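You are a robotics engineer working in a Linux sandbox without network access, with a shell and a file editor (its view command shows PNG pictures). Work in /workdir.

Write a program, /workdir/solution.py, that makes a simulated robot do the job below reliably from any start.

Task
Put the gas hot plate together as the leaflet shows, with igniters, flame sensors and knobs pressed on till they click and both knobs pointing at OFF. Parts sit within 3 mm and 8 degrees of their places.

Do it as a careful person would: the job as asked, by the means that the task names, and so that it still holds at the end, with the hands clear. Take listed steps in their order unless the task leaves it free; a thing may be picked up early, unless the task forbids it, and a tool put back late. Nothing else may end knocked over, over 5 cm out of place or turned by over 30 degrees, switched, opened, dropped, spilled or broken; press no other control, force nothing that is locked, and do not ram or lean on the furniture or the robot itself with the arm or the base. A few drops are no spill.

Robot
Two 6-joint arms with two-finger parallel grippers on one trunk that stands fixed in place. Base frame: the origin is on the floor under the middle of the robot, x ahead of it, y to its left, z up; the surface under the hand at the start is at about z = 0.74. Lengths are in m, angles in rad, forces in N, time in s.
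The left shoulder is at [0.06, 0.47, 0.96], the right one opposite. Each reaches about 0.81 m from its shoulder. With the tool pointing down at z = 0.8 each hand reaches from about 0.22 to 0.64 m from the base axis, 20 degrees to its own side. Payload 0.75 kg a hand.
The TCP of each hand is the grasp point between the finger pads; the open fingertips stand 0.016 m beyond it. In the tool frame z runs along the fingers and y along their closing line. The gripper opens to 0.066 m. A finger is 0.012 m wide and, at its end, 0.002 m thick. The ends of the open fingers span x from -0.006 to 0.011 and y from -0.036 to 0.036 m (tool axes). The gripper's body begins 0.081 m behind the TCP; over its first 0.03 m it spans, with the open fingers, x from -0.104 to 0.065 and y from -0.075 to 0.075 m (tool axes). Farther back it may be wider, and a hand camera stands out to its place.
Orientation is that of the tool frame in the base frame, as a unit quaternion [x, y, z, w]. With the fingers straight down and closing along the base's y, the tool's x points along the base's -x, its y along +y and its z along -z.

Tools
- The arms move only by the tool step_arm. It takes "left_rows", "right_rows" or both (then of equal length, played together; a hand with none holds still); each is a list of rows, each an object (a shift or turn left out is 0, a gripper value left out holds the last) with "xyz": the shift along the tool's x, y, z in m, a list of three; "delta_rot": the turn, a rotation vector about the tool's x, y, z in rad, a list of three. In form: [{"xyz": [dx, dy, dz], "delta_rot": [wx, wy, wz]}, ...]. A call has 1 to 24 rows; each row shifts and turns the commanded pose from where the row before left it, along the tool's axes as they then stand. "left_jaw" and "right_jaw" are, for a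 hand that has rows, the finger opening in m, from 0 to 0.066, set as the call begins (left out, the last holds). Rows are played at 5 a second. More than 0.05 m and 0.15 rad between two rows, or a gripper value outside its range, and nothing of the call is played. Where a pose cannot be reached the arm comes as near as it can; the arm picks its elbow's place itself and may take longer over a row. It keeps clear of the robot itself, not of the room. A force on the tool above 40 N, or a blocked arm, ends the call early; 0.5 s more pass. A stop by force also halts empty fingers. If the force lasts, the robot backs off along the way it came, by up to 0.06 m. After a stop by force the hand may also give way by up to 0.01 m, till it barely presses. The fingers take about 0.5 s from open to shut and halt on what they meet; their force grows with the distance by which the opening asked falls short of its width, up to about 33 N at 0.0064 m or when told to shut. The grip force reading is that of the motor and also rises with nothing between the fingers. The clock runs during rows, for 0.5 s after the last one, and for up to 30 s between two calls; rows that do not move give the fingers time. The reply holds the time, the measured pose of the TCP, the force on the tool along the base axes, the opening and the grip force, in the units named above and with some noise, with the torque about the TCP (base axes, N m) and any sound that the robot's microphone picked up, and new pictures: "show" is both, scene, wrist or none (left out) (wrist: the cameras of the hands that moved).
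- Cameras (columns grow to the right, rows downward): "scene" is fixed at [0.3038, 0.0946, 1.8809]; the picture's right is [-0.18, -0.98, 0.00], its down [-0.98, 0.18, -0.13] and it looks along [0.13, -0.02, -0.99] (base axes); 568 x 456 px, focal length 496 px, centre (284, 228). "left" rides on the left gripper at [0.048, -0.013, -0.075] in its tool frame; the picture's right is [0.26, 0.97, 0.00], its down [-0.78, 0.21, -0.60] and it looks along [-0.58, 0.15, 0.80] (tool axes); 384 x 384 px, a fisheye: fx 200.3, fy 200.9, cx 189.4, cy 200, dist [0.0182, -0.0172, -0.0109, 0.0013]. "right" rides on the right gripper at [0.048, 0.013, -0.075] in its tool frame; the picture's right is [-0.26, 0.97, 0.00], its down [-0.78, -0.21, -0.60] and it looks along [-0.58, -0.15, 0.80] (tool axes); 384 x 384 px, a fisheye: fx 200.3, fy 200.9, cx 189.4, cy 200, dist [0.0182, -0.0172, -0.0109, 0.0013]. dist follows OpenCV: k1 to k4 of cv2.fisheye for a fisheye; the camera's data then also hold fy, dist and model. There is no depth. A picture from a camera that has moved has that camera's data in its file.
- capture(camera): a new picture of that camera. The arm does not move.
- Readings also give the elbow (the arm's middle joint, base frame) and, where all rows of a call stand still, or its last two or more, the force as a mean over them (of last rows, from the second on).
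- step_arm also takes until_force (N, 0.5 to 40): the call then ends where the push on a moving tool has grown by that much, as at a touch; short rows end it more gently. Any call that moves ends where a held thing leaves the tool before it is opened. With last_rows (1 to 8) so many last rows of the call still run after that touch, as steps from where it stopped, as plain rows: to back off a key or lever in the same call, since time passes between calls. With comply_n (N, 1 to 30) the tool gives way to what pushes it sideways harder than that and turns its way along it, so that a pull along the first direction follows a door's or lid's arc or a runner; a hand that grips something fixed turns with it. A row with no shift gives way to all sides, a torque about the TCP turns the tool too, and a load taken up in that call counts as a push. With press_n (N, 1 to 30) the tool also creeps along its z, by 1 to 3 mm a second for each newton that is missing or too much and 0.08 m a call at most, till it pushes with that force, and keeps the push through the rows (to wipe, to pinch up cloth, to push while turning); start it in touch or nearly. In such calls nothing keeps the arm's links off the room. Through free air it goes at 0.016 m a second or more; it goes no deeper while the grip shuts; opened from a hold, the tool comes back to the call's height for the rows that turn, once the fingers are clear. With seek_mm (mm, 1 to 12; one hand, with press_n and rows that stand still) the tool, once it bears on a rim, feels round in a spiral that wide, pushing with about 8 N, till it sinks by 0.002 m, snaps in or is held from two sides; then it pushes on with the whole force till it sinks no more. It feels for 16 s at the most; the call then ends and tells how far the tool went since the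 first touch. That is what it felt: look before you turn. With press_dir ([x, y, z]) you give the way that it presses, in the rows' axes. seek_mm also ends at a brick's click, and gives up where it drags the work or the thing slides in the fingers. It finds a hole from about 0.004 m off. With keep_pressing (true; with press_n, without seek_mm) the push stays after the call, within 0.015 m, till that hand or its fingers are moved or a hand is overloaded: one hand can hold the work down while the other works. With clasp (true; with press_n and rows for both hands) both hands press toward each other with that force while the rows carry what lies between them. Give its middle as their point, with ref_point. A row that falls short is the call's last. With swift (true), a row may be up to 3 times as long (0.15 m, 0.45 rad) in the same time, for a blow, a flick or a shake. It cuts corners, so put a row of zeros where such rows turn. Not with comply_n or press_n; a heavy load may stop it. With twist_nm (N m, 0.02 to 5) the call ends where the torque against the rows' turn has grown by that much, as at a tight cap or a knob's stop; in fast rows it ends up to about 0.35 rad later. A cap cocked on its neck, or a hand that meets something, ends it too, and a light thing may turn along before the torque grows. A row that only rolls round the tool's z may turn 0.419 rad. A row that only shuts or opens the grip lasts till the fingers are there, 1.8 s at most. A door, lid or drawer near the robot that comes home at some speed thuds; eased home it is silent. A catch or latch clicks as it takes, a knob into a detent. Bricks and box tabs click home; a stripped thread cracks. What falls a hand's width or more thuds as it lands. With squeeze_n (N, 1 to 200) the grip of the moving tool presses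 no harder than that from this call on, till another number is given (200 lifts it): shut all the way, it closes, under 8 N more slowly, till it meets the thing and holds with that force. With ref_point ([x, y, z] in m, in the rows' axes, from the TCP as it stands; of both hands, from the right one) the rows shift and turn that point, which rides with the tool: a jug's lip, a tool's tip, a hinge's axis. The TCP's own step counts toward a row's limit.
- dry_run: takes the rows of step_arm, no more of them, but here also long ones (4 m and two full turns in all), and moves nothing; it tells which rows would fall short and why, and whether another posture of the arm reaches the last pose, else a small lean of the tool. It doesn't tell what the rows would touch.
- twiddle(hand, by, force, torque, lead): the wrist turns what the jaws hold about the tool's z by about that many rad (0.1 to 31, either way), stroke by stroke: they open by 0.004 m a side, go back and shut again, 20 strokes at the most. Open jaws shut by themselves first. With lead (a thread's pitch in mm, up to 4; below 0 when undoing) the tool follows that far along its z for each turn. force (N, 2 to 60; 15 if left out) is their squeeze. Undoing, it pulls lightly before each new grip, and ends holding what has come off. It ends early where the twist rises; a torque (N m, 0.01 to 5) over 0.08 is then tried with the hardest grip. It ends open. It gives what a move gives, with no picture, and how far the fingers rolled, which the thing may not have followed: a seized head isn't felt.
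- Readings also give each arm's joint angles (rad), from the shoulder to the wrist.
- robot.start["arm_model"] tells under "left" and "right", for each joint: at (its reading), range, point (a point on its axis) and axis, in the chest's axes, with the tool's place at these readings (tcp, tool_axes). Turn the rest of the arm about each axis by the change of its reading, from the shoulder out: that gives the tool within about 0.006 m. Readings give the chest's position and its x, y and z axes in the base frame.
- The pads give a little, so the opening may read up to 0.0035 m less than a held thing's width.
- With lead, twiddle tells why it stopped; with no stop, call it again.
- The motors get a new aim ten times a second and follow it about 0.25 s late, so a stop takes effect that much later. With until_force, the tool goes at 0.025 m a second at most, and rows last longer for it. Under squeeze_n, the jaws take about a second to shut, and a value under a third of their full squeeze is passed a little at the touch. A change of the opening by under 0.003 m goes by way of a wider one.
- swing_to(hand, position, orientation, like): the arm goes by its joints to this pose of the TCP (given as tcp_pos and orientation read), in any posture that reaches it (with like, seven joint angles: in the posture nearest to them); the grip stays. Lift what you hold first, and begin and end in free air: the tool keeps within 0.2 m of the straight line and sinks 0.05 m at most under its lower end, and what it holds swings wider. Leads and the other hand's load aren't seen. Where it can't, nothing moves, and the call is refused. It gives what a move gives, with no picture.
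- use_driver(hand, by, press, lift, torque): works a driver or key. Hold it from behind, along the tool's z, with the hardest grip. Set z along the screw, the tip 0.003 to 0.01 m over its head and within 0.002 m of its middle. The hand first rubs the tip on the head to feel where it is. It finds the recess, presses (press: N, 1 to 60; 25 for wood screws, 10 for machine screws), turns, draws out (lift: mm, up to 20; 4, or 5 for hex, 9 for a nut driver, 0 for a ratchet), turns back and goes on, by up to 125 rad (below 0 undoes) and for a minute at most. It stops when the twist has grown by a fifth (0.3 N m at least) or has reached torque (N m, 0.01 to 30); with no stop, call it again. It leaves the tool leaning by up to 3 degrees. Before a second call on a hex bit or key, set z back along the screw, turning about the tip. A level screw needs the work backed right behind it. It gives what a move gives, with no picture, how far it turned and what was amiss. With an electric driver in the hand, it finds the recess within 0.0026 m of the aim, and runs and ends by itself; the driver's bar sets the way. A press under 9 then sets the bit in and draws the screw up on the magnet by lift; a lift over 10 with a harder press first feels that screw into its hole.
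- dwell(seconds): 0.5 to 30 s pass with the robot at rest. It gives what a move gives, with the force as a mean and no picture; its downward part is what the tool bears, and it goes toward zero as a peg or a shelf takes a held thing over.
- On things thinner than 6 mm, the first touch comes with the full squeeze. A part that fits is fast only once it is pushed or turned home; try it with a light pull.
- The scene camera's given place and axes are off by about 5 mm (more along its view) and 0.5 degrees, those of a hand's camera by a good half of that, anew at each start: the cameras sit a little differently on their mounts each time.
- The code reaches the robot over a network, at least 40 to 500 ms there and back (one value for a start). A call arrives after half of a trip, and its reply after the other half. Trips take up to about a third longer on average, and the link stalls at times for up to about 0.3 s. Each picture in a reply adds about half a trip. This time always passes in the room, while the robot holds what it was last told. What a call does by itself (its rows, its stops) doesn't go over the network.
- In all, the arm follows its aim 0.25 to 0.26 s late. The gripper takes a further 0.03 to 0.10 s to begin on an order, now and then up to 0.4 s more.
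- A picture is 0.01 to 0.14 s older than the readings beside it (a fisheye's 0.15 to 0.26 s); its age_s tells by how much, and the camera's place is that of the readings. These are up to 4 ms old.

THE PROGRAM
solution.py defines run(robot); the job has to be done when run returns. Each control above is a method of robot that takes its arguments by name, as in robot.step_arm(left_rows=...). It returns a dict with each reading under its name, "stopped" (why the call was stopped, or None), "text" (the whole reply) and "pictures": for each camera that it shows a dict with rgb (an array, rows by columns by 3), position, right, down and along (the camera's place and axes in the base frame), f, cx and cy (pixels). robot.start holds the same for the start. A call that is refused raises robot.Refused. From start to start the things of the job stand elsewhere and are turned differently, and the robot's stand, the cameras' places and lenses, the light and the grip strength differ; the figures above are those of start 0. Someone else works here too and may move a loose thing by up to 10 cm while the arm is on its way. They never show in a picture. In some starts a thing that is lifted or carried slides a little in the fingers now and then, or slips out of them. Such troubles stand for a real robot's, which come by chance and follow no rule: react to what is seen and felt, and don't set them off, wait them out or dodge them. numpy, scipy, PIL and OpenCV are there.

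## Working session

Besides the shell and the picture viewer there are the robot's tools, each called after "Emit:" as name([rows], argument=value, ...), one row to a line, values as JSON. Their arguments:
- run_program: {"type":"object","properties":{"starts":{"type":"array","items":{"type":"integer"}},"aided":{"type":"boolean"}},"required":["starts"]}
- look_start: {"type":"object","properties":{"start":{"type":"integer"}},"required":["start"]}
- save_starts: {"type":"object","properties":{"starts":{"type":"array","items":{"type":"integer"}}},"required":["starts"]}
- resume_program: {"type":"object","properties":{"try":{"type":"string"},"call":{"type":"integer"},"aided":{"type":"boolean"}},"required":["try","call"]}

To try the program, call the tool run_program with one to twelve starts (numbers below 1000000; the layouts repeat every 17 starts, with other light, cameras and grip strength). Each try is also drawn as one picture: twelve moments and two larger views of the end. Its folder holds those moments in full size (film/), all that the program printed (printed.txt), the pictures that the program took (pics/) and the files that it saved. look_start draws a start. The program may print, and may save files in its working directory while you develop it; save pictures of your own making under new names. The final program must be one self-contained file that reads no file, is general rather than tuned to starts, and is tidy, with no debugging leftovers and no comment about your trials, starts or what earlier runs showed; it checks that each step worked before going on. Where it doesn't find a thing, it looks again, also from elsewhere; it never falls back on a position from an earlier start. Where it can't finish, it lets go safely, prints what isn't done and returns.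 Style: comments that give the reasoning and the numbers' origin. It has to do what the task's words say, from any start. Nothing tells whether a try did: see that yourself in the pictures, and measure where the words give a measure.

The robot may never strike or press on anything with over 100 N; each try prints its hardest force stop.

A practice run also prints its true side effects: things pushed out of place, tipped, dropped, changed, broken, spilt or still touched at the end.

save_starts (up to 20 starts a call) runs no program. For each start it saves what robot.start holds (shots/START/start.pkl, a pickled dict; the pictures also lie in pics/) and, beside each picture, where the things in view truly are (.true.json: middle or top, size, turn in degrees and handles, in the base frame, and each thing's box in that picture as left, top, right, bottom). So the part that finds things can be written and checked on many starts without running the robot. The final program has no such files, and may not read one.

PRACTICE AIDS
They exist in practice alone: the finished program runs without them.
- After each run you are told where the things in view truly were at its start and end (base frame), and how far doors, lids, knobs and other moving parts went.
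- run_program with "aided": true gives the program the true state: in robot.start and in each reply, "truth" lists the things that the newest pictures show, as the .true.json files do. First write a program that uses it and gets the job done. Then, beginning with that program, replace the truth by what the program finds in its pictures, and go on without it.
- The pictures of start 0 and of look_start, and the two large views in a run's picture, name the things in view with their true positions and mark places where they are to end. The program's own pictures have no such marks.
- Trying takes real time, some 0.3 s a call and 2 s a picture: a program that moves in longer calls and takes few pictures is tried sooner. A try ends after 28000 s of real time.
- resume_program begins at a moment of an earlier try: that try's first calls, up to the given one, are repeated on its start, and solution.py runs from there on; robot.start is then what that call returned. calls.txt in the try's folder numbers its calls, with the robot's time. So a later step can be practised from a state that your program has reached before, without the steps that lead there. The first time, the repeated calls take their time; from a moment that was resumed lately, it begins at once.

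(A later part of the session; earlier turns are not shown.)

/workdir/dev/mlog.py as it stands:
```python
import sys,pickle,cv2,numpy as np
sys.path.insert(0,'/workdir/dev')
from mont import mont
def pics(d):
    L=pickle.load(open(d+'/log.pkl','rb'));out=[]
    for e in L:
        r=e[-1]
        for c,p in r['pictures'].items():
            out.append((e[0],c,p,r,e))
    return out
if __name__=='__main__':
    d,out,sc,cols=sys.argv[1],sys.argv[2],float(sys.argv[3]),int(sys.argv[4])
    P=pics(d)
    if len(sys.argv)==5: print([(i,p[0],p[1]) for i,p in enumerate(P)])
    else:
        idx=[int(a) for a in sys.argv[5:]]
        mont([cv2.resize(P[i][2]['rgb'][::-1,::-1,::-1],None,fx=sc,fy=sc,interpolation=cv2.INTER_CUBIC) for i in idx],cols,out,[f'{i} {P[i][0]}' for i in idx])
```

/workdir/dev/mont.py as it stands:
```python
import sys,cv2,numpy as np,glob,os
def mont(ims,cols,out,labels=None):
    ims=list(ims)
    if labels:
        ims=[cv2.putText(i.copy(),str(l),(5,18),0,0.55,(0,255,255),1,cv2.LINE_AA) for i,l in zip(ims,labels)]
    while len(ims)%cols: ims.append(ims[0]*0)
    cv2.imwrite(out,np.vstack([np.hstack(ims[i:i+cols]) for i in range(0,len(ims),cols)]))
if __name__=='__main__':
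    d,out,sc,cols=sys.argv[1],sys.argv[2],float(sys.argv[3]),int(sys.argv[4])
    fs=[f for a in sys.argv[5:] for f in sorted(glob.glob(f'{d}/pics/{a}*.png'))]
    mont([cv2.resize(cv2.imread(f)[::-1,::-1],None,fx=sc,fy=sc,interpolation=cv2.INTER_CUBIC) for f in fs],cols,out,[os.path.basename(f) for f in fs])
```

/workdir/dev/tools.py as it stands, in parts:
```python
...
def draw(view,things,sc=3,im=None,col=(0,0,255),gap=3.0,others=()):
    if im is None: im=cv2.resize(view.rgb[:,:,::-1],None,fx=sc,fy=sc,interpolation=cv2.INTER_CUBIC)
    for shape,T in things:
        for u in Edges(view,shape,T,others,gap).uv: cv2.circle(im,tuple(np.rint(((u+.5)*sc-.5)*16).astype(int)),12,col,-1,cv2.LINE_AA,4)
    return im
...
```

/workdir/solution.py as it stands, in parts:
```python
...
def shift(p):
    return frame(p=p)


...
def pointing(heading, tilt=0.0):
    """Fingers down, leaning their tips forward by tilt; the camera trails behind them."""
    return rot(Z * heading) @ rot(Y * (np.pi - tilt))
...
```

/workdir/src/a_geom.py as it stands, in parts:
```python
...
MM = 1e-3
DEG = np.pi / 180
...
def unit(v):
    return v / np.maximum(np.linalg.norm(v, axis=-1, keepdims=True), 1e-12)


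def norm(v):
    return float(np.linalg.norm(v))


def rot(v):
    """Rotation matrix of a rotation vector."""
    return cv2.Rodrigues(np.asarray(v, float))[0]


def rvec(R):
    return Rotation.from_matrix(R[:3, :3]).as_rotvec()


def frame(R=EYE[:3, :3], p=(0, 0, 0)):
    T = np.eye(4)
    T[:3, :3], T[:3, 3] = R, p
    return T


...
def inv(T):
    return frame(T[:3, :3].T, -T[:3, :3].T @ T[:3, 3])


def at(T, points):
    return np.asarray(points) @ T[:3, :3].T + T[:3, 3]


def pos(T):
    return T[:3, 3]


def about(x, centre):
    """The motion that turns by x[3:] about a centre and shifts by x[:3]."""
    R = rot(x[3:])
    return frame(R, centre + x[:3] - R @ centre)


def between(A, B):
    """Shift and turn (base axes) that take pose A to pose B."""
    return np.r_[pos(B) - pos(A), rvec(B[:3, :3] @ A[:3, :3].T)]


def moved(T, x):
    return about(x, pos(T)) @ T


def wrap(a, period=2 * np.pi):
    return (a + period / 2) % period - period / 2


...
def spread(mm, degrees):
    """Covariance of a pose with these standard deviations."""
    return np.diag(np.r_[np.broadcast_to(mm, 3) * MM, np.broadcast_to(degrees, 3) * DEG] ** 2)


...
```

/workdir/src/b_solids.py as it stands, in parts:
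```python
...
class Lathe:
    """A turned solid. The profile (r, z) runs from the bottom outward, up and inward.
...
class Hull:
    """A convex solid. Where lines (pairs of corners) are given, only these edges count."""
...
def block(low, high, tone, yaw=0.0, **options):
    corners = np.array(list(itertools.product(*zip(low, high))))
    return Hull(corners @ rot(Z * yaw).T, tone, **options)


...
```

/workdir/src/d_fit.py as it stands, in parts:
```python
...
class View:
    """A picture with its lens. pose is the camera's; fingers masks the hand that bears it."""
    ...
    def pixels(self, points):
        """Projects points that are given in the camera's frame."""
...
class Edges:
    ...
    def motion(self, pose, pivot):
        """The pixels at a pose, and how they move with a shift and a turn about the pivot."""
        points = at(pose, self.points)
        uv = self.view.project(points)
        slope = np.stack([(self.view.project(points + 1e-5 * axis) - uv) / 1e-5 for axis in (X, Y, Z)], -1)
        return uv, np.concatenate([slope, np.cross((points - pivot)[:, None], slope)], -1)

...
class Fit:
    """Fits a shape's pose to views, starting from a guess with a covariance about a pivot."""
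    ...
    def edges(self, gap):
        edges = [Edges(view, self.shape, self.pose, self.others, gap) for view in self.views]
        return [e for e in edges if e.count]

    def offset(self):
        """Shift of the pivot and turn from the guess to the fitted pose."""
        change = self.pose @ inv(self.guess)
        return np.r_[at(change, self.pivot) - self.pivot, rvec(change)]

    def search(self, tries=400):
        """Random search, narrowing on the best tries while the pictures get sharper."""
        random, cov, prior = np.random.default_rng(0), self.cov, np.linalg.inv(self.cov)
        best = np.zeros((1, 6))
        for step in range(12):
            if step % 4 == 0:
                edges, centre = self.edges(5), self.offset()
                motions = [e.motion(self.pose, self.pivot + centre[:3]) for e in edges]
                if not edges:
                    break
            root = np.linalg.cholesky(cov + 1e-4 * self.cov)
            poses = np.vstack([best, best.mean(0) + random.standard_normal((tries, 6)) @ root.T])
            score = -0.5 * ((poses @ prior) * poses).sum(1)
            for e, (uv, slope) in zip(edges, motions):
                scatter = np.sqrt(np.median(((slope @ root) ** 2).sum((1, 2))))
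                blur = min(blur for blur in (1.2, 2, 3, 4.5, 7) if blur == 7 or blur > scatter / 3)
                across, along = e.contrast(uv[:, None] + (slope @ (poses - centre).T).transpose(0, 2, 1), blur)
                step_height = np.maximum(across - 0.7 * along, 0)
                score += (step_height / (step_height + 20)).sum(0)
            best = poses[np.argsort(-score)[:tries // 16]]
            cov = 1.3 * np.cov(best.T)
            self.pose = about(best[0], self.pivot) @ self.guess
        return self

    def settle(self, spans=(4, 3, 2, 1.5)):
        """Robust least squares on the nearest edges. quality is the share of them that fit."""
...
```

```bash
cd /workdir && cat > src/c_shapes.py <<'EOF'


# ---------------------------------------------------------------- shapes
# All sizes were measured in close pictures of the hand cameras, to about 0.3 mm.

TABLE_Z, BOARD_Z, CASE_Z = 0.740, 0.752, 0.812
BOARD_HALF, CASE_HALF = np.array([0.165, 0.425]), np.array([0.095, 0.180])

# The case's frame: the middle of its top, x away from the knobs, y toward the large burner.
BURNER_X, BURNER_Y, PIN_X, SPINDLE_X, SPINDLE_Y = 12, 95, 34, -71, 30


def case_shape():
    # The top's edge is rounded, so its outline lies a little inside the full size.
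    shape = [block((-94.2, -179.2, -3), (94.2, 179.2, -0.6), LIGHT, lines=TOP_EDGES),
             block((-93.7, -178.7, -54), (93.7, 178.7, -3), UNSEEN)]
    for side, bore in ((1, 12.5), (-1, 9.5)):
        burner, spindle = (BURNER_X, side * BURNER_Y), (SPINDLE_X, side * SPINDLE_Y)
        neck = [(0, 0), (bore + 4.5, 0), (bore + 4.5, 18), (bore + 2, 18), (bore, 16), (bore, 4), (0, 4)]
        shape += [rod(40, 0, 4, DARK, burner),
                  Lathe(neck, ANY, burner, rims=(), walls=(), creases=(4,)),
                  rod(3.4, 4, 6.5, BRASS, burner, walls=()),
                  rod(1.25, 4, 14, BRASS, (BURNER_X + PIN_X, side * BURNER_Y)),
                  rod(5.8, 0, 1.5, DARK, spindle),
                  rod(2.6, 1.5, 12, BRASS, spindle)]
    return shape


CASE = case_shape()
MAT = [block((-162, -422, -0.1), (162, 422, 0), GREEN, lines=TOP_EDGES, always=True)]

# One finger in the tool's frame, y from half the opening: its wedge and the knuckle behind.
FINGER = np.array([(8.9, 0, 15.2), (-0.9, 0, 15.2), (8.9, 1.85, 15.2), (-0.9, 1.85, 15.2),
                   (18, 4.5, -30), (18, 21.5, -30), (-17.1, 4.5, -30), (-17.1, 21.5, -30)])
FINGER_EDGES = {(0, 1), (0, 2), (0, 4), (0, 5), (1, 6), (2, 3), (2, 5)}
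KNUCKLE = np.array([(x, y, z) for y in (5, 27) for x, z in
                    ((18, -30), (21, -42), (29, -49), (31, -56), (23, -75), (-14, -75), (-28, -60), (-17, -30))])


def fingers(jaw, solids=(FINGER, KNUCKLE)):
    return [Hull((corners + [0, jaw / MM / 2, 0]) * [1, side, 1], DARK if corners is FINGER else UNSEEN,
                 lines=FINGER_EDGES) for corners in solids for side in (1, -1)]
EOF
cat > src/e_arm.py <<'EOF'


# ---------------------------------------------------------------- arms

class Chain:
    """An arm's kinematics: waist, shoulder, elbow, forearm roll, wrist pitch, tool roll."""

    REAL = [0, 1, 3, 4, 5, 6]    # the robot lists a seventh joint, which doesn't move

    def __init__(self, start, side):
        model = start['arm_model'][side]
        points = np.array(model['point'])[self.REAL] + start['chest position']
        self.shoulder = points[1]
        self.upper, self.fore = norm(points[2] - points[1]), norm(points[4] - points[2])
        self.hand = norm(np.add(model['tcp'], start['chest position']) - points[4])
        # The upper arm is cranked: it leans forward by this much at a reading of zero.
        self.crank = np.pi - np.arccos(unit(points[1] - points[2]) @ unit(points[4] - points[2]))
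        self.crank = model['at'][3] - self.crank
        self.limits = np.array(model['range'])[self.REAL]
        self.signs = np.array([-1, 1, 1, -1, 1, -1]) if side == 'left' else np.ones(6)

    def pose(self, q):
        waist, upper, fore = rot(Z * q[0]), q[1] + self.crank, q[1] + q[2]
        R = waist @ rot(Y * fore) @ rot(Z * q[3]) @ rot(Y * q[4]) @ rot(Z * q[5])
        wrist = [self.upper * np.sin(upper) + self.fore * np.sin(fore), 0,
                 self.upper * np.cos(upper) + self.fore * np.cos(fore)]
        return frame(R, self.shoulder + waist @ wrist + self.hand * R[:, 2])

    def joints(self, pose, near):
        """The elbow-up joints nearest to near. A pose too far off gives the stretched arm."""
        wrist = pos(pose) - self.hand * pose[:3, 2] - self.shoulder
        cos = (wrist @ wrist - self.upper ** 2 - self.fore ** 2) / (2 * self.upper * self.fore)
        elbow, waist = np.arccos(np.clip(cos, -1, 1)), np.arctan2(wrist[1], wrist[0])
        upper = (np.arctan2(np.hypot(wrist[0], wrist[1]), wrist[2])
                 - np.arctan2(self.fore * np.sin(elbow), self.upper + self.fore * np.cos(elbow)))
        W = (rot(Z * waist) @ rot(Y * (upper + elbow))).T @ pose[:3, :3]
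        roll, pitch = np.arctan2(W[1, 2], W[0, 2]), np.arccos(np.clip(W[2, 2], -1, 1))
        spin = np.arctan2(W[2, 1], -W[2, 0])
        if abs(wrap(roll - near[3])) > np.pi / 2:
            roll, pitch, spin = roll + np.pi, -pitch, spin + np.pi
        return np.array([waist, upper - self.crank, elbow + self.crank,
                         near[3] + wrap(roll - near[3]), pitch, near[5] + wrap(spin - near[5])])

    def loads(self, q):
        """Levers (m) by which the arm's weight bears on each joint."""
        upper, fore = self.upper * np.sin(q[1] + self.crank), self.fore * np.sin(q[1] + q[2])
        hand = self.hand * (np.sin(q[1] + q[2]) * np.cos(q[4]) + np.cos(q[1] + q[2]) * np.sin(q[4]) * np.cos(q[3]))
        return np.array([0, upper + 0.55 * fore + 0.2 * hand, fore + 0.4 * hand, -hand * np.sin(q[3]), hand, 0])


class Arm:
    """Moves one arm along true poses, making up for its errors and its joints' friction."""

    # At rest a joint reads off its aim by LAG[0] + LAG[1] * lever after turning forward, and
    # by LAG[2] + LAG[3] * lever after turning back (rad; fitted to both arms at many postures).
    LAG = np.array([[-2.5, -3, 0, -2.5, -3.7, -3.5], [0, 21, 0, 100, 45, 0],
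                    [1, 11, 11, 2.5, 3.9, 2.5], [0, 94, 0, 60, 35, 0]]) * 1e-3

    def __init__(self, robot, side, errors):
        self.robot, self.side, self.chain = robot, side, Chain(robot.start, side)
        self.errors = errors           # joint zeros, base, camera mount, sag: see Rig
        self.note(robot.start)
        self.aim = self.read           # the pose that the rows have commanded so far
        self.nominal_mount = inv(self.read) @ View(robot.start['pictures'][side]).read
        self.way = np.zeros(6)         # from 1, a joint last turned forward, to -1, back
        self.learned = np.zeros((2, 6))

    def note(self, reply):
        self.reply = reply
        self.read = frame(Rotation.from_quat(reply[self.side + '_orientation']).as_matrix(),
                          reply[self.side + '_tcp_pos'])
        coarse = np.array(reply[self.side + '_joint angles'])[Chain.REAL] * self.chain.signs
        self.q = self.chain.joints(self.read, coarse)
        self.jaw = reply[self.side + '_gripper_width']

    def slack(self, q):
        return self.errors[:6] + np.r_[0, self.errors[18:20], 0, 0, 0] * self.chain.loads(q)

    def pose_at(self, q):
        return about(self.errors[6:12], self.chain.shoulder) @ self.chain.pose(q + self.slack(q))

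    def joints_for(self, pose, near):
        q = self.chain.joints(inv(about(self.errors[6:12], self.chain.shoulder)) @ pose, near)
        return q - self.slack(q)

    @property
    def pose(self):
        return self.pose_at(self.q)

    @property
    def mount(self):
        return moved(self.nominal_mount, self.errors[12:18])

    def lag(self, q):
        forward, back = self.LAG[::2] + self.LAG[1::2] * self.chain.loads(q) + self.learned
        return ((1 + self.way) * forward + (1 - self.way) * back) / 2

    def rows_to(self, aim):
        """Rows that take the commanded pose there, within a row's 0.05 m and 0.15 rad."""
        begin, change = self.aim, between(self.aim, aim)
        count = int(max(norm(change[:3]) / 0.048, norm(change[3:]) / 0.145)) + 1
        rows = []
        for k in range(1, count + 1):
            step = inv(self.aim) @ moved(begin, change * k / count)
            rows.append({'xyz': pos(step).tolist(), 'delta_rot': rvec(step).tolist()})
            self.aim = self.aim @ step
        return rows

    def play(self, rows, jaw=None, picture=False, **options):
        """Plays rows. Returns why the robot stopped early, or None."""
        if jaw is not None:
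            options[self.side + '_jaw'] = float(np.clip(jaw, 0, 0.066))
        for first in range(0, len(rows), 24):
            show = 'wrist' if picture and first + 24 >= len(rows) else 'none'
            options[self.side + '_rows'] = rows[first:first + 24]
            self.note(self.robot.step_arm(show=show, **options))
            if self.reply['stopped']:
                break
        if 'now the measured' in self.reply['text']:
            self.aim = self.read
        return self.reply['stopped']

    def follow(self, path, rest=0, **options):
        """Goes through joint positions, one for each row, and rests for some rows."""
        rows, last = [], self.q
        for q in path:
            # A joint's friction turns round within about 4 mrad.
            self.way = np.clip(self.way + (q - last) / 0.002, -1, 1)
            rows += self.rows_to(self.chain.pose(q - self.lag(q)))
            last = q
        stopped = self.play(rows + [STILL] * rest, **options)
        if not stopped and rest:
            miss = np.clip(self.q - last, -0.015, 0.015)
            self.learned += miss * (0.45 + 0.25 * np.outer([1, -1], self.way))
        return stopped

    def line(self, poses, step=0.03, begin=None):
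        """Joint positions along straight lines through poses."""
        path = [self.q if begin is None else begin]
        for pose in poses:
            here = self.pose_at(path[-1])
            change = between(here, pose)
            count = int(max(norm(change[:3]) / step, norm(change[3:]) / (4 * step))) + 1
            for k in range(1, count + 1):
                path.append(self.joints_for(moved(here, change * k / count), path[-1]))
        return path[1:]

    def heading_to(self, point):
        return np.arctan2(*(point - self.chain.shoulder)[1::-1])


STILL = {'xyz': [0, 0, 0]}
EOF
cat > src/f_rig.py <<'EOF'


# ---------------------------------------------------------------- calibration

class Rig:
    """A Kalman filter for the arms' and cameras' errors and the places of case and board.

    Every picture is fitted to the outlines of the case, the mat and the fingers. Fixed joint
    zeros, base pose, camera mount and sag then explain the readings to about 1 mm; what is
    left goes into a shift that belongs to the newest picture alone.
    """

    ARMS = {'left': slice(0, 20), 'right': slice(20, 40)}
    SCENE, OWN, CASE, BOARD = slice(40, 46), slice(46, 52), slice(52, 55), slice(55, 58)

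    def __init__(self, robot):
        self.robot, self.state = robot, np.zeros(58)
        # The task gives 2 to 6 degrees for the hands and 5 mm and 0.5 degrees for the cameras.
        arm = np.r_[[0.02] * 3, [0.045] * 3, [0.005] * 3, [0.008] * 3, [0.0035] * 3, [0.004] * 3, 0.03, 0.03]
        self.cov = np.diag(np.r_[arm, arm, 0.005, 0.005, 0.015, [0.009] * 3, np.ones(12)] ** 2)
        self.arms = {side: Arm(robot, side, self.state[part]) for side, part in self.ARMS.items()}

    def forget(self, part, deviations):
        self.cov[part, :] = self.cov[:, part] = 0
        self.cov[part, part] = np.diag(np.square(deviations))

    @property
    def case(self):
        x, y, yaw = self.state[self.CASE]
        return frame(rot(Z * yaw), (x, y, CASE_Z))

    @property
    def board(self):
        x, y, yaw = self.state[self.BOARD]
        return frame(rot(Z * yaw), (x, y, BOARD_Z))

    def camera(self, view):
        if view.hand is None:
            return moved(view.read, self.state[self.SCENE])
        return moved(view.hand.pose_at(view.q) @ view.hand.mount, self.state[self.OWN])

    def observe(self, view, shape, place, others=(), least=0.45, pixels=25):
        """Fits a shape that stands at place() and learns from the fit if it is good."""
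        view.pose, guess = self.camera(view), place()
        slopes = np.zeros((6, len(self.state)))
        for i, value in enumerate(self.state.copy()):
            self.state[i] += 1e-6
            change = view.pose @ inv(self.camera(view)) @ place() @ inv(guess)
            self.state[i] = value
            slopes[:, i] = between(view.pose, change @ view.pose) / 1e-6
        cov = slopes @ self.cov @ slopes.T + spread(0.02, 0.01)
        fit = Fit([view], shape, guess, cov, others, pos(view.pose))
        doubt = fit.doubt()
        if doubt > 1.5:
            fit.search()
        fit.settle((3, 2, 1.5))
        if fit.quality < least or fit.support < pixels:
            return None
        gain = self.cov @ slopes.T @ np.linalg.inv(cov)
        self.state += gain @ fit.offset()
        self.cov -= gain @ (cov - np.linalg.inv(fit.information)) @ gain.T
        view.pose = self.camera(view)
        return fit

    def view(self, arm):
        """The arm's newest picture, at the camera pose that the filter expects."""
        view = View(arm.reply['pictures'][arm.side])
        view.hand, view.q, view.jaw = arm, arm.q, arm.jaw
        self.state[self.OWN] = 0
        self.forget(self.OWN, [0.7 * MM] * 3 + [0.15 * DEG] * 3)
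        view.pose = self.camera(view)
        return view

    def tool(self, view):
        return self.camera(view) @ inv(view.hand.mount)

    def mask_fingers(self, view):
        mask, t = np.zeros(view.clear.shape, np.uint8), np.linspace(0, 1, 7)[:, None, None, None]
        for solid in fingers(view.jaw):
            chords = (solid.corners[:, None] * t + solid.corners * (1 - t)).reshape(-1, 3)
            uv = view.pixels(at(inv(view.hand.mount), chords))
            cv2.fillConvexPoly(mask, cv2.convexHull(np.rint(uv).astype(np.int32)), 1)
        view.clear &= cv2.dilate(mask, np.ones((5, 5), np.uint8)) == 0
        view.clear[368:] = False    # the gripper's body
EOF
python3 - <<'EOF'
s=open('/workdir/src/d_fit.py').read()
s=s.replace('''    def search(self, tries=400):''','''    def doubt(self):
        """How many pixels the outline may lie off its guess."""
        root = np.linalg.cholesky(self.cov)
        slopes = [e.motion(self.pose, self.pivot)[1] @ root for e in self.edges(10)]
        return np.sqrt(np.median((np.vstack(slopes) ** 2).sum((1, 2)))) if slopes else 0.0

    def search(self, tries=400):''')
open('/workdir/src/d_fit.py','w').write(s)
EOF
cat > tmp/t2.py <<'EOF'
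import glob
for f in sorted(glob.glob('src/[a-f]_*.py'))+['dev/tools.py']: exec(open(f).read())
from mlog import pics
d=int(sys.argv[1])
class Rb: start=pickle.load(open(f'shots/{d}/start.pkl','rb'))
rig=Rig(Rb);c={2:(0.505,-0.04),5:(0.555,0.06),11:(0.505,-0.04)}[d]
rig.state[rig.CASE]=[*c,0];rig.state[rig.BOARD]=[c[0]-.055,c[1],0]
rig.forget(rig.CASE,[1e-4]*3);rig.forget(rig.BOARD,[2e-3]*3)
print(vars(rig.arms['left'].chain))
ims=[];n={'left':0,'right':0}
for _,h,p,r,e in pics(f'runs/008_start{d}'):
    t=time.time();arm=rig.arms[h];arm.note(r);v=rig.view(arm);T0=v.pose;n[h]+=1
    f0=rig.observe(v,fingers(v.jaw,(FINGER,)),lambda:rig.tool(v)) if n[h]<4 else None
    rig.mask_fingers(v)
    f1=rig.observe(v,CASE,lambda:rig.case);f2=rig.observe(v,MAT,lambda:rig.board,[(CASE,rig.case)])
    print(h[0],[f and round(float(f.quality),2) for f in (f0,f1,f2)],between(T0,v.pose)*1e3,rig.state[rig.OWN]*1e3,round(time.time()-t,2))
    im=draw(v,[(CASE,rig.case),(MAT,rig.board)],sc=1.2);im[cv2.resize(v.clear.astype(np.uint8),im.shape[:2])==0,0]+=70;ims.append(im[::-1,::-1])
for a in rig.arms.values(): print(a.errors*1e3)
print(rig.state[52:]*1e3)
mont(ims[:4]+ims[22:26],4,'tmp/a.png')
EOF
python3 tmp/t2.py 5
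```

```text
{'shoulder': array([0.06, 0.47, 0.96]), 'upper': 0.3058753504288961, 'fore': 0.30004734626388546, 'hand': 0.19970793674764153, 'crank': np.float64(0.19572388201692426), 'limits': array([[-3.05,  3.05],
       [-1.82,  1.22],
       [ 0.03,  3.11],
       [-3.05,  3.05],
       [-1.83,  2.2 ],
       [-3.05,  3.05]]), 'signs': array([-1,  1,  1, -1,  1, -1])}
l [0.87, 0.79, 0.7] [ -4.43  -0.14   5.17 -22.49  -2.99  64.96] [-0.02 -0.    0.01  0.12 -0.11  0.18] 0.31
l [0.71, 0.73, 0.69] [-0.84 -0.25  2.34 -2.76  2.87 -0.34] [-0.14  0.01  0.13 -0.2  -0.1   0.08] 0.21
l [0.92, 0.86, 0.61] [ -0.79  -2.15  -1.23 -16.27   5.61  -4.47] [ 0.01 -0.16 -0.29 -3.    0.67 -0.07] 0.19
l [None, 0.92, 0.6] [ 1.08 -0.21 -1.09 -1.52  1.12  0.58] [ 0.1   0.02 -0.19 -0.5   0.44  0.63] 0.19
l [None, 0.81, 0.64] [ 0.47  0.43 -0.25  2.18  1.46 -0.61] [ 0.39  0.18 -0.15  0.97  0.6  -0.79] 0.07
l [None, 0.92, None] [-0.02 -0.73 -0.64 -1.81 -1.07 -0.86] [-0.03 -0.45 -0.33 -1.15 -0.64 -0.45] 0.07
l [None, 0.89, 0.66] [ 0.3   0.63  0.13 -2.08  1.01 -0.41] [ 0.22  0.39 -0.06 -1.37  0.35 -0.04] 0.06
l [None, 0.98, 0.78] [-0.21  0.01 -0.01  2.95 -0.52 -0.06] [ 0.    0.04 -0.04  1.89 -0.16 -0.19] 0.06
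l [None, 0.83, 0.63] [ 0.21 -0.97 -0.8  -2.53 -1.15  0.48] [ 0.19 -0.52 -0.5  -2.16 -0.97  0.3 ] 0.24
l [None, 0.89, 0.6] [-0.42  0.51  0.33  0.11 -0.94 -0.67] [-0.31  0.39  0.3   0.14 -0.72 -0.52] 0.09
l [None, 0.86, 0.65] [-0.02  0.03 -0.23 -1.68  0.27 -1.03] [-0.02  0.02 -0.16 -1.23  0.32 -0.6 ] 0.1
l [None, 0.92, 0.61] [-0.21  0.   -0.08 -0.75  1.09  0.48] [-0.24  0.01 -0.04 -0.63  0.93  0.47] 0.11
l [None, 0.97, 0.65] [ 0.06 -0.4  -0.49 -1.74 -0.61  0.6 ] [ 0.09 -0.3  -0.36 -1.48 -0.43  0.53] 0.1
l [None, 0.96, 0.67] [-0.   -1.17 -0.53 -1.03  0.19 -0.56] [ 0.02 -0.9  -0.47 -1.13  0.01 -0.8 ] 0.1
l [None, 0.72, 0.78] [-0.1   0.29  0.21  3.35 -1.67  0.51] [-0.04  0.29  0.18  2.81 -1.34  0.45] 0.06
l [None, 0.81, 0.6] [ 0.22 -0.33 -0.58 -0.48 -0.62 -1.18] [ 0.21 -0.27 -0.46 -0.51 -0.58 -1.04] 0.07
l [None, None, 0.64] [-0.6   0.29  0.02  1.75  0.16  0.2 ] [-0.47  0.31  0.05  1.29  0.28  0.17] 0.06
l [None, 0.8, 0.69] [-0.42  0.25  0.63  0.48 -0.04  1.6 ] [-0.28  0.22  0.42  0.12 -0.07  1.23] 0.06
l [None, 0.94, 0.69] [-0.02 -0.28  0.39  1.24  0.54 -1.02] [-0.03 -0.21  0.32  0.82  0.28 -0.89] 0.06
l [None, 0.94, 0.61] [-0.04 -0.05  0.28  3.01  0.36  0.67] [-0.07 -0.    0.27  2.12  0.18  0.36] 0.06
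l [None, None, 0.68] [-0.44  0.37 -0.18  1.72  0.3   2.57] [-0.39  0.39 -0.07  1.48  0.39  2.47] 0.06
l [None, 0.92, 0.55] [ 0.21 -0.08 -0.03  0.13  0.1   0.19] [ 0.11 -0.04 -0.01  0.14  0.07 -0.  ] 0.07
r [0.51, 0.85, 0.56] [ -4.31  -8.83   6.86  75.95  65.4  -58.35] [-0.05 -0.16 -0.04  0.65 -0.03 -0.04] 0.25
r [0.83, None, 0.8] [ 0.71  2.85  0.34 -3.9  -0.3  -2.55] [ 0.01  0.13  0.   -0.11 -0.06 -0.3 ] 0.11
r [0.9, 0.79, 0.53] [-1.25  1.52 -2.19  0.22 -0.84  1.05] [-0.32  0.56 -0.24  0.03  0.86  0.73] 0.2
r [None, 0.99, 0.79] [-1.78 -0.61 -0.68 -9.37 -1.06  2.09] [-0.48 -0.56 -0.25 -3.79  0.8   1.93] 0.08
r [None, 0.91, 0.75] [-1.22  0.17  0.05 -1.64 -2.19  1.57] [-0.34  0.07 -0.16 -0.82 -0.2   1.26] 0.08
r [None, 0.88, 0.71] [-0.35 -0.85 -0.78 -5.   -1.31 -2.4 ] [ 0.07 -0.5  -0.27 -2.49 -0.43 -0.55] 0.06
r [None, None, 0.8] [-0.05  0.86  0.89  2.46 -2.44 -1.75] [ 0.22  0.51  0.28  1.88 -1.2  -1.24] 0.05
r [None, 0.68, 0.54] [-0.39 -0.66 -0.3  -2.51  1.88  1.33] [-0.22 -0.38 -0.19 -1.87  1.25  0.98] 0.06
r [None, 0.78, 0.53] [-0.24  1.05  1.22 -2.3  -0.93  1.44] [-0.22  0.55  0.52 -1.46 -1.    1.46] 0.07
r [None, 0.76, 0.46] [-0.12  1.02 -0.1   2.19 -0.65 -1.49] [-0.06  0.56 -0.08  1.38 -0.07 -0.47] 0.07
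r [None, 0.69, 0.64] [-0.33  0.58  1.27  3.78 -5.68  3.02] [-0.14  0.38  0.41  1.73 -1.91  1.93] 0.1
r [None, 0.81, 0.61] [-0.14 -0.02  0.51  1.14  2.07 -4.64] [-0.15 -0.07  0.29  1.17  1.55 -3.96] 0.07
r [None, 0.86, None] [ 0.81  0.13  0.07 -1.78  0.84 -2.22] [ 0.58  0.02  0.03 -0.89  0.38 -1.47] 0.09
r [None, 0.83, 0.56] [-0.71 -0.63 -1.09 -5.04  1.24 -0.32] [-0.52 -0.49 -0.74 -3.63  0.79  0.16] 0.08
r [None, 0.74, None] [  0.42  -1.35  -0.24   0.38  -4.14 -10.16] [ 0.49 -0.7  -0.21  0.63 -1.45 -4.53] 0.09
r [None, None, 0.76] [ 0.23  0.3   0.31  1.44 -1.09 -1.11] [ 0.2   0.23  0.21  1.25 -0.93 -0.95] 0.07
r [None, 0.83, None] [ 0.32 -0.39 -0.11 -1.22  0.48 -2.8 ] [ 0.27 -0.35 -0.1  -0.97  0.26 -2.34] 0.09
r [None, None, 0.76] [-0.4  -0.33 -0.33 -0.94  1.47 -0.12] [-0.29 -0.23 -0.23 -0.87  1.31 -0.09] 0.07
r [None, None, 0.71] [-0.55  1.27  0.57  4.07 -0.17  1.11] [-0.16  1.07  0.29  3.51  0.18  1.28] 0.07
r [None, 0.67, 0.64] [-0.24  0.46  0.24 -2.61  1.94  1.76] [-0.24  0.33  0.11 -2.12  1.43  1.8 ] 0.07
r [None, 0.93, 0.79] [ 0.14 -0.29  0.11 -2.55 -0.33 -1.06] [ 0.19 -0.34  0.07 -2.08 -0.41 -0.72] 0.07
r [None, 0.84, 0.5] [-0.38  0.7   1.17 -1.16 -1.69  0.83] [-0.36  0.55  0.98 -0.66 -1.49  0.88] 0.07
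[  7.6  -12.     1.21 -23.33 -12.35 -43.42  -3.52   0.46   1.85   8.01  17.92   1.32   0.54  -1.45  -3.18  -3.86  -3.96   1.36  -2.52 -18.36]
[-13.58 -38.83   9.99  85.45 -32.22  29.28  -4.4   -4.36   3.39  -4.76   7.68  -2.46   2.72  -3.82   1.3    0.76  -3.52 -16.01  17.02  47.57]
[555.01  60.    -0.   499.24  60.92   0.95]
```

View /workdir/tmp/a.png

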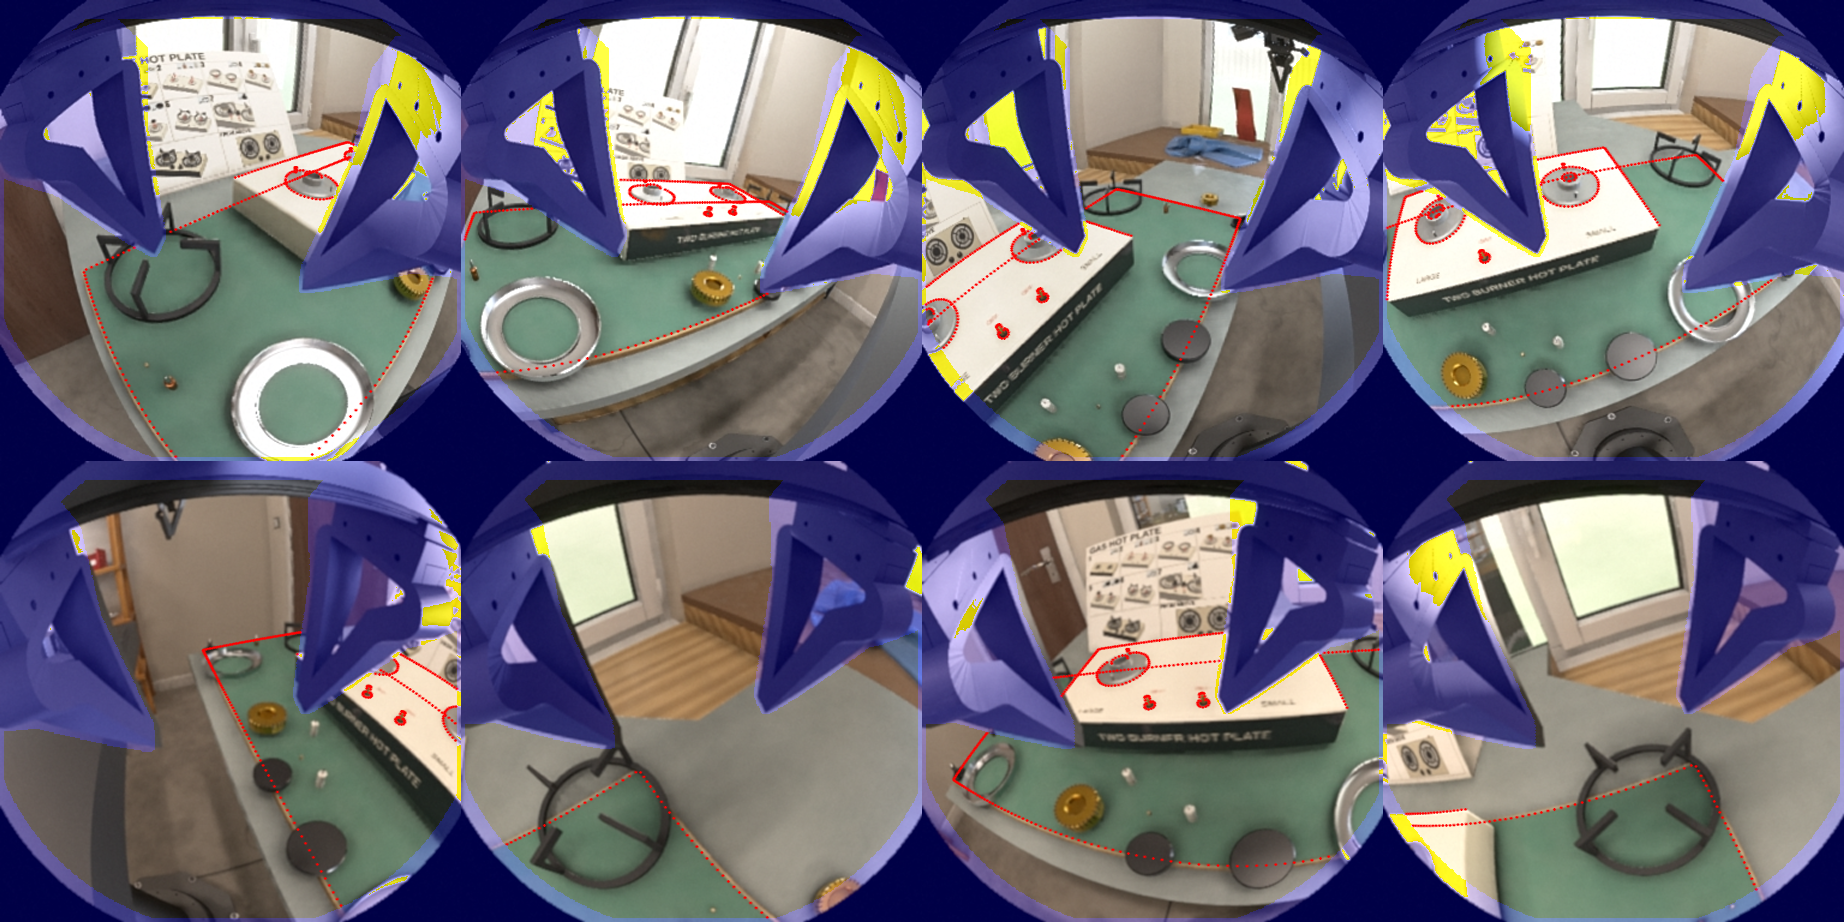

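```bash
cd /workdir && df -h . | tail -1; ls runs/008_start5 runs/008_start5/pics | head -20; head -5 runs/008_start5/calls.txt; du -sh runs/008_start5; cat dev/mont.py
```

```text
/dev/vda        252G  1.7G   80G   3% /
runs/008_start5:
calls.txt
film
film.png
log.pkl
pics
printed.txt
solution.py

runs/008_start5/pics:
000_left.json
000_left.png
000_right.json
000_right.png
000_scene.json
000_scene.png
005_left.json
005_left.png
007_left.json
007_left.png
1 2.6 s swing_to
2 4.1 s swing_to
3 6.9 s step_arm
4 8.8 s step_arm
5 11.8 s step_arm
32M	runs/008_start5
import sys,cv2,numpy as np,glob,os
def mont(ims,cols,out,labels=None):
    ims=list(ims)
    if labels:
        ims=[cv2.putText(i.copy(),str(l),(5,18),0,0.55,(0,255,255),1,cv2.LINE_AA) for i,l in zip(ims,labels)]
    while len(ims)%cols: ims.append(ims[0]*0)
    cv2.imwrite(out,np.vstack([np.hstack(ims[i:i+cols]) for i in range(0,len(ims),cols)]))
if __name__=='__main__':
    d,out,sc,cols=sys.argv[1],sys.argv[2],float(sys.argv[3]),int(sys.argv[4])
    fs=[f for a in sys.argv[5:] for f in sorted(glob.glob(f'{d}/pics/{a}*.png'))]
    mont([cv2.resize(cv2.imread(f)[::-1,::-1],None,fx=sc,fy=sc,interpolation=cv2.INTER_CUBIC) for f in fs],cols,out,[os.path.basename(f) for f in fs])
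```

```bash
cd /workdir && cat > dev/rec.py <<'EOF'
import pickle,time,sys,traceback,base64
np.set_printoptions(precision=2, suppress=True, linewidth=170)
class Recorder:
    def __init__(s,robot): s.r=robot;s.start=robot.start;s.Refused=robot.Refused;s.log=[];s.rig=None;s.tag='';s.notes=[]
    def __getattr__(s,name):
        def call(**kw):
            reply=getattr(s.r,name)(**kw)
            s.log.append((name,kw,dict(reply),s.tag));return reply
        return call
    def save(s): pickle.dump((dict(s.start),s.log,s.notes),open('log.pkl','wb'))
def extra(r): return [l for l in r['text'].split('\n') if not l.startswith(('clock','left_','right_','chest','left joints','right joints'))]
def say(arm,tag,goal=None):
    r=arm.reply;h=arm.side
    print(len(arm.robot.log),tag,'p',pos(arm.pose)*1e3,'' if goal is None else between(goal,arm.pose)[:3]*1e3,'F',r[h+'_wrist_force'],'w',r[h+'_gripper_width'],r[h+'_grip_force'],*extra(r))
def snap(rig): return dict(state=rig.state.copy(),cov=rig.cov.copy(),arms={h:(a.aim.copy(),a.way.copy(),a.learned.copy(),a.nominal_mount.copy()) for h,a in rig.arms.items()})
def restore(rig,s):
    rig.state[:]=s['state'];rig.cov[:]=s['cov']
    for h,a in rig.arms.items(): a.aim,a.way,a.learned,a.nominal_mount=s['arms'][h]
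def run(robot):
    rec=Recorder(robot)
    try: main(rec)
    except Exception: traceback.print_exc(file=sys.stdout)
    rec.save()
EOF
cat > dev/x0.py <<'EOF'
def travel(arm,goal,safe=0.90,drop=True,**kw):
    here=arm.pose;up=arm.line([shift(Z*max(0,safe-here[2,3]))@here],0.04)
    over=shift(Z*max(0,safe-goal[2,3]))@goal
    a,b=up[-1],arm.joints_for(over,np.zeros(6));n=int(np.abs((b-a)*[1,1,1,.7,.7,.7]).max()/0.08)+1;path=up
    for k in range(1,n+1):
        q=a+(b-a)*k/n;T=arm.pose_at(q)
        path.append(arm.joints_for(shift(Z*max(0,safe-T[2,3]))@T,q) if k<n else q)
    if drop: path+=arm.line([goal],0.02,b)
    return arm.follow(path,**kw)
def park(arm): travel(arm,frame(pointing(0.0),arm.chain.shoulder*[1,1.05,0]+[0.22,0,1.03]),0.95)
def look(rig,arm):
    v=rig.view(arm);rig.mask_fingers(v)
    f1=rig.observe(v,CASE,lambda:rig.case);f2=rig.observe(v,MAT,lambda:rig.board,[(CASE,rig.case)])
    rig.robot.notes.append(('view',len(rig.robot.log)-1,arm.side,v.pose,rig.tool(v),rig.case,rig.board))
    v.fits=[f and round(float(f.quality),2) for f in (f1,f2)]
    return v
def calibrate(rig,arm):
    sg=1 if arm.side=='left' else -1;b=pos(rig.board);shots=[]
    for x,y,ro in ((0,.10,0),(-.07,.02,25),(-.08,.2,-25),(.05,.28,30),(0.03,0.12,-40)):
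        p=np.array([b[0]+x,b[1]+sg*y,0.93]);travel(arm,frame(pointing(arm.heading_to(p)+sg*ro*DEG,0.1),p),0.93,rest=2,picture=True);shots.append(arm.reply)
    v=rig.view(arm);v.rgb=np.mean([r['pictures'][arm.side]['rgb'] for r in shots],0)
    f=rig.observe(v,fingers(v.jaw,(FINGER,)),lambda:rig.tool(v));print('fingers',f and f.quality)
    for r in shots: arm.note(r);print(look(rig,arm).fits,end=' ')
    print(arm.errors*1e3)
def begin(robot):
    rig=Rig(robot);T={}
    for t in robot.start['truth']: T.setdefault(t['name'],[]).append(t)
    c=T['hot plate case'][0]['centre'];rig.state[rig.CASE]=[*c[:2],0];rig.state[rig.BOARD]=[c[0]-.055,c[1],0]
    rig.forget(rig.CASE,[1e-4]*3);rig.forget(rig.BOARD,[1e-3]*3)
    L,R=rig.arms['left'],rig.arms['right']
    park(L);calibrate(rig,R);park(R);calibrate(rig,L)
    return rig,L,R,T
def descend(arm,goal,tag,n=2,**kw):
    arm.follow(arm.line([goal],0.008),rest=2,**kw);say(arm,tag,goal)
def grasp(rig,arm,G,jaw,squeeze=200):
    travel(arm,shift(Z*0.045)@G,rest=2,picture=True,jaw=jaw);print(look(rig,arm).fits)
    descend(arm,shift(Z*0.012)@G,'above');descend(arm,G,'at',picture=True);look(rig,arm)
    arm.play([STILL]*3,jaw=0,picture=True,squeeze_n=squeeze);say(arm,'shut',G);look(rig,arm)
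    arm.follow(arm.line([shift(Z*0.05)@G],0.01),rest=2,picture=True);say(arm,'lifted');look(rig,arm)
def pinch(p,heading,tilt,local=(4,0,11)): return frame(pointing(heading,tilt*DEG),p)@shift(-np.array(local)*MM)
EOF
cat > dev/x1.py <<'EOF'
def present(rig,A,B,point,views,hold):
    sg=1 if A.side=='left' else -1;c=np.array([0.36,0.03*sg,1.0])
    travel(A,frame(hold,c)@shift(-point),0.95,rest=2,picture=True);look(rig,A)
    for hd,el,dist in views:
        d=rot(Z*sg*hd*DEG)@rot(Y*el*DEG)@X
        Rm=pointing(sg*hd*DEG,(90-el-25)*DEG);G=frame(Rm,c-d*dist-Rm@pos(B.mount))
        travel(B,G,0.9,rest=2,picture=True);look(rig,B);say(B,'shown',G)
def main(robot):
    rig,L,R,T=begin(robot)
    p=np.array([0.355,0.091,0.752+0.016]);G=pinch(p,L.heading_to(p),25)
    grasp(rig,L,G,0.03)
    seat=at(rig.case,np.array([BURNER_X-PIN_X,BURNER_Y,4+16])*MM);S=pinch(seat,L.heading_to(seat),25)
    travel(L,shift(Z*0.025)@S,rest=2,picture=True);print(look(rig,L).fits);say(L,'over',shift(Z*0.025)@S)
    descend(L,shift(Z*0.015)@S,'near',picture=True);print(look(rig,L).fits,rig.state[rig.OWN]*1e3)
    robot.notes.append(('snap',len(robot.log),snap(rig)))
    down=(L.pose[:3,:3].T@-Z).tolist()
    L.play([STILL]*8,picture=True,press_n=3,press_dir=down);say(L,'press3',S);look(rig,L)
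    L.play([STILL]*8,picture=True,press_n=8,press_dir=down);say(L,'press8',S);look(rig,L)
    L.play([STILL]*8,picture=True,press_n=15,press_dir=down,seek_mm=3);say(L,'seek',S);look(rig,L)
    L.play([STILL]*3,picture=True,jaw=0.025);say(L,'open',S);look(rig,L)
    L.aim=L.read
    L.follow(L.line([shift(Z*0.04)@S],0.01),rest=2,picture=True);say(L,'up',shift(Z*0.04)@S);look(rig,L)
EOF
cat > dev/mk.sh <<'EOF'
#!/bin/bash
cd /workdir; cat src/[a-f]_*.py dev/rec.py "$@" > solution.py; python3 -m py_compile solution.py
EOF
chmod +x dev/mk.sh; dev/mk.sh dev/x0.py dev/x1.py
```

```text
(no output)
```

Emit:
run_program(starts=[4], aided=true)

```text
start 4: the program ran to its end; ended at 14 s after 4 calls; force stops 0; side effects: none; picture: runs/009_start4/film.png
truly, at the start (base frame, m): chrome drip ring middle [0.36, 0.29, 0.759], turned -90.0 degrees; large burner head middle [0.34, 0.17, 0.764], turned -90.0 degrees; large burner cap middle [0.34, -0.068, 0.759], turned -90.0 degrees; iron grate middle [0.586, 0.347, 0.779], turned -150.0 degrees; chrome drip ring middle [0.411, -0.258, 0.759], turned 179.0 degrees; small burner head middle [0.41, -0.367, 0.764], turned -4.0 degrees; small burner cap middle [0.286, 0.045, 0.759], turned -46.0 degrees; iron grate middle [0.61, -0.296, 0.779], turned 163.0 degrees; white igniter middle [0.355, 0.091, 0.766], turned 162.0 degrees; burner knob middle [0.397, 0.395, 0.763], turned 144.0 degrees; white igniter middle [0.38, 0.003, 0.766], turned 73.0 degrees; copper flame sensor middle [0.496, -0.404, 0.766], turned 29.0 degrees; burner knob middle [0.289, -0.383, 0.763], turned -105.0 degrees; hot plate case middle [0.505, 0.01, 0.791], turned -90.0 degrees; hot plate job board middle [0.45, 0.01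, 0.748], turned -90.0 degrees
truly, at the end (base frame, m): chrome drip ring middle [0.36, 0.29, 0.759], turned -90.0 degrees; large burner head middle [0.34, 0.17, 0.764], turned -90.0 degrees; large burner cap middle [0.34, -0.068, 0.759], turned -90.0 degrees; iron grate middle [0.586, 0.347, 0.779], turned -150.0 degrees; chrome drip ring middle [0.411, -0.258, 0.759], turned 179.0 degrees; small burner head middle [0.41, -0.367, 0.764], turned -4.0 degrees; small burner cap middle [0.286, 0.045, 0.759], turned -46.0 degrees; iron grate middle [0.61, -0.296, 0.779], turned 163.0 degrees; burner knob middle [0.397, 0.395, 0.763], turned 144.0 degrees; white igniter middle [0.38, 0.003, 0.766], turned 73.0 degrees; copper flame sensor middle [0.496, -0.404, 0.766], turned 29.0 degrees; burner knob middle [0.289, -0.383, 0.763], turned -105.0 degrees; hot plate case middle [0.505, 0.01, 0.791], turned -90.0 degrees; hot plate job board middle [0.45, 0.01, 0.748], turned -90.0 degrees
Traceback (most recent call last):
  File "solution.py", line 697, in run
    try: main(rec)
         ~~~~^^^^^
  File "solution.py", line 748, in main
    rig,L,R,T=begin(robot)
              ~~~~~^^^^^^^
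  File "solution.py", line 730, in begin
    park(L);calibrate(rig,R);park(R);calibrate(rig,L)
            ~~~~~~~~~^^^^^^^
  File "solution.py", line 719, in calibrate
    p=np.array([b[0]+x,b[1]+sg*y,0.93]);travel(arm,frame(pointing(arm.heading_to(p)+sg*ro*DEG,0.1),p),0.93,rest=2,picture=True);shots.append(arm.reply)
                                        ~~~~~~^^^^^^^^^^^^^^^^^^^^^^^^^^^^^^^^^^^^^^^^^^^^^^^^^^^^^^^^^^^^^^^^^^^^^^^^^^^^^^^^^
  File "solution.py", line 708, in travel
    return arm.follow(path,**kw)
           ~~~~~~~~~~^^^^^^^^^^^
  File "solution.py", line 569, in follow
    rows += self.rows_to(self.chain.pose(q - self.lag(q)))
            ~~~~~~~~~~~~^^^^^^^^^^^^^^^^^^^^^^^^^^^^^^^^^^
  File "solution.py", line 545, in rows_to
    rows.append({'xyz': pos(step).tolist(), 'delta_rot': rvec(step).tolist()})
                                                         ~~~~^^^^^^
  File "solution.py", line 32, in rvec
    return Rotation.from_matrix(R[:3, :3]).as_rotvec()
           ~~~~~~~~~~~~~~~~~~~~^^^^^^^^^^^
  File "scipy/spatial/transform/_rotation.pyx", line 1143, in scipy.spatial.transform._rotation.Rotation.from_matrix
ValueError: Non-positive determinant (left-handed or null coordinate frame) in rotation matrix 0: [[ 1.16e+29 -2.29e+28  1.87e+30]
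 [-2.31e+28  4.54e+27 -3.71e+29]
 [ 1.87e+30 -3.68e+29  3.01e+31]].
```

```bash
cd /workdir && python3 - <<'EOF'
s=open('src/e_arm.py').read()
s=s.replace('''            step = inv(self.aim) @ moved(begin, change * k / count)
            rows.append({'xyz': pos(step).tolist(), 'delta_rot': rvec(step).tolist()})
            self.aim = self.aim @ step
''','''            last, self.aim = self.aim, moved(begin, change * k / count)
            step = inv(last) @ self.aim
            rows.append({'xyz': pos(step).tolist(), 'delta_rot': rvec(step).tolist()})
''')
open('src/e_arm.py','w').write(s)
EOF
dev/mk.sh dev/x0.py dev/x1.py
```

```text
(no output)
```

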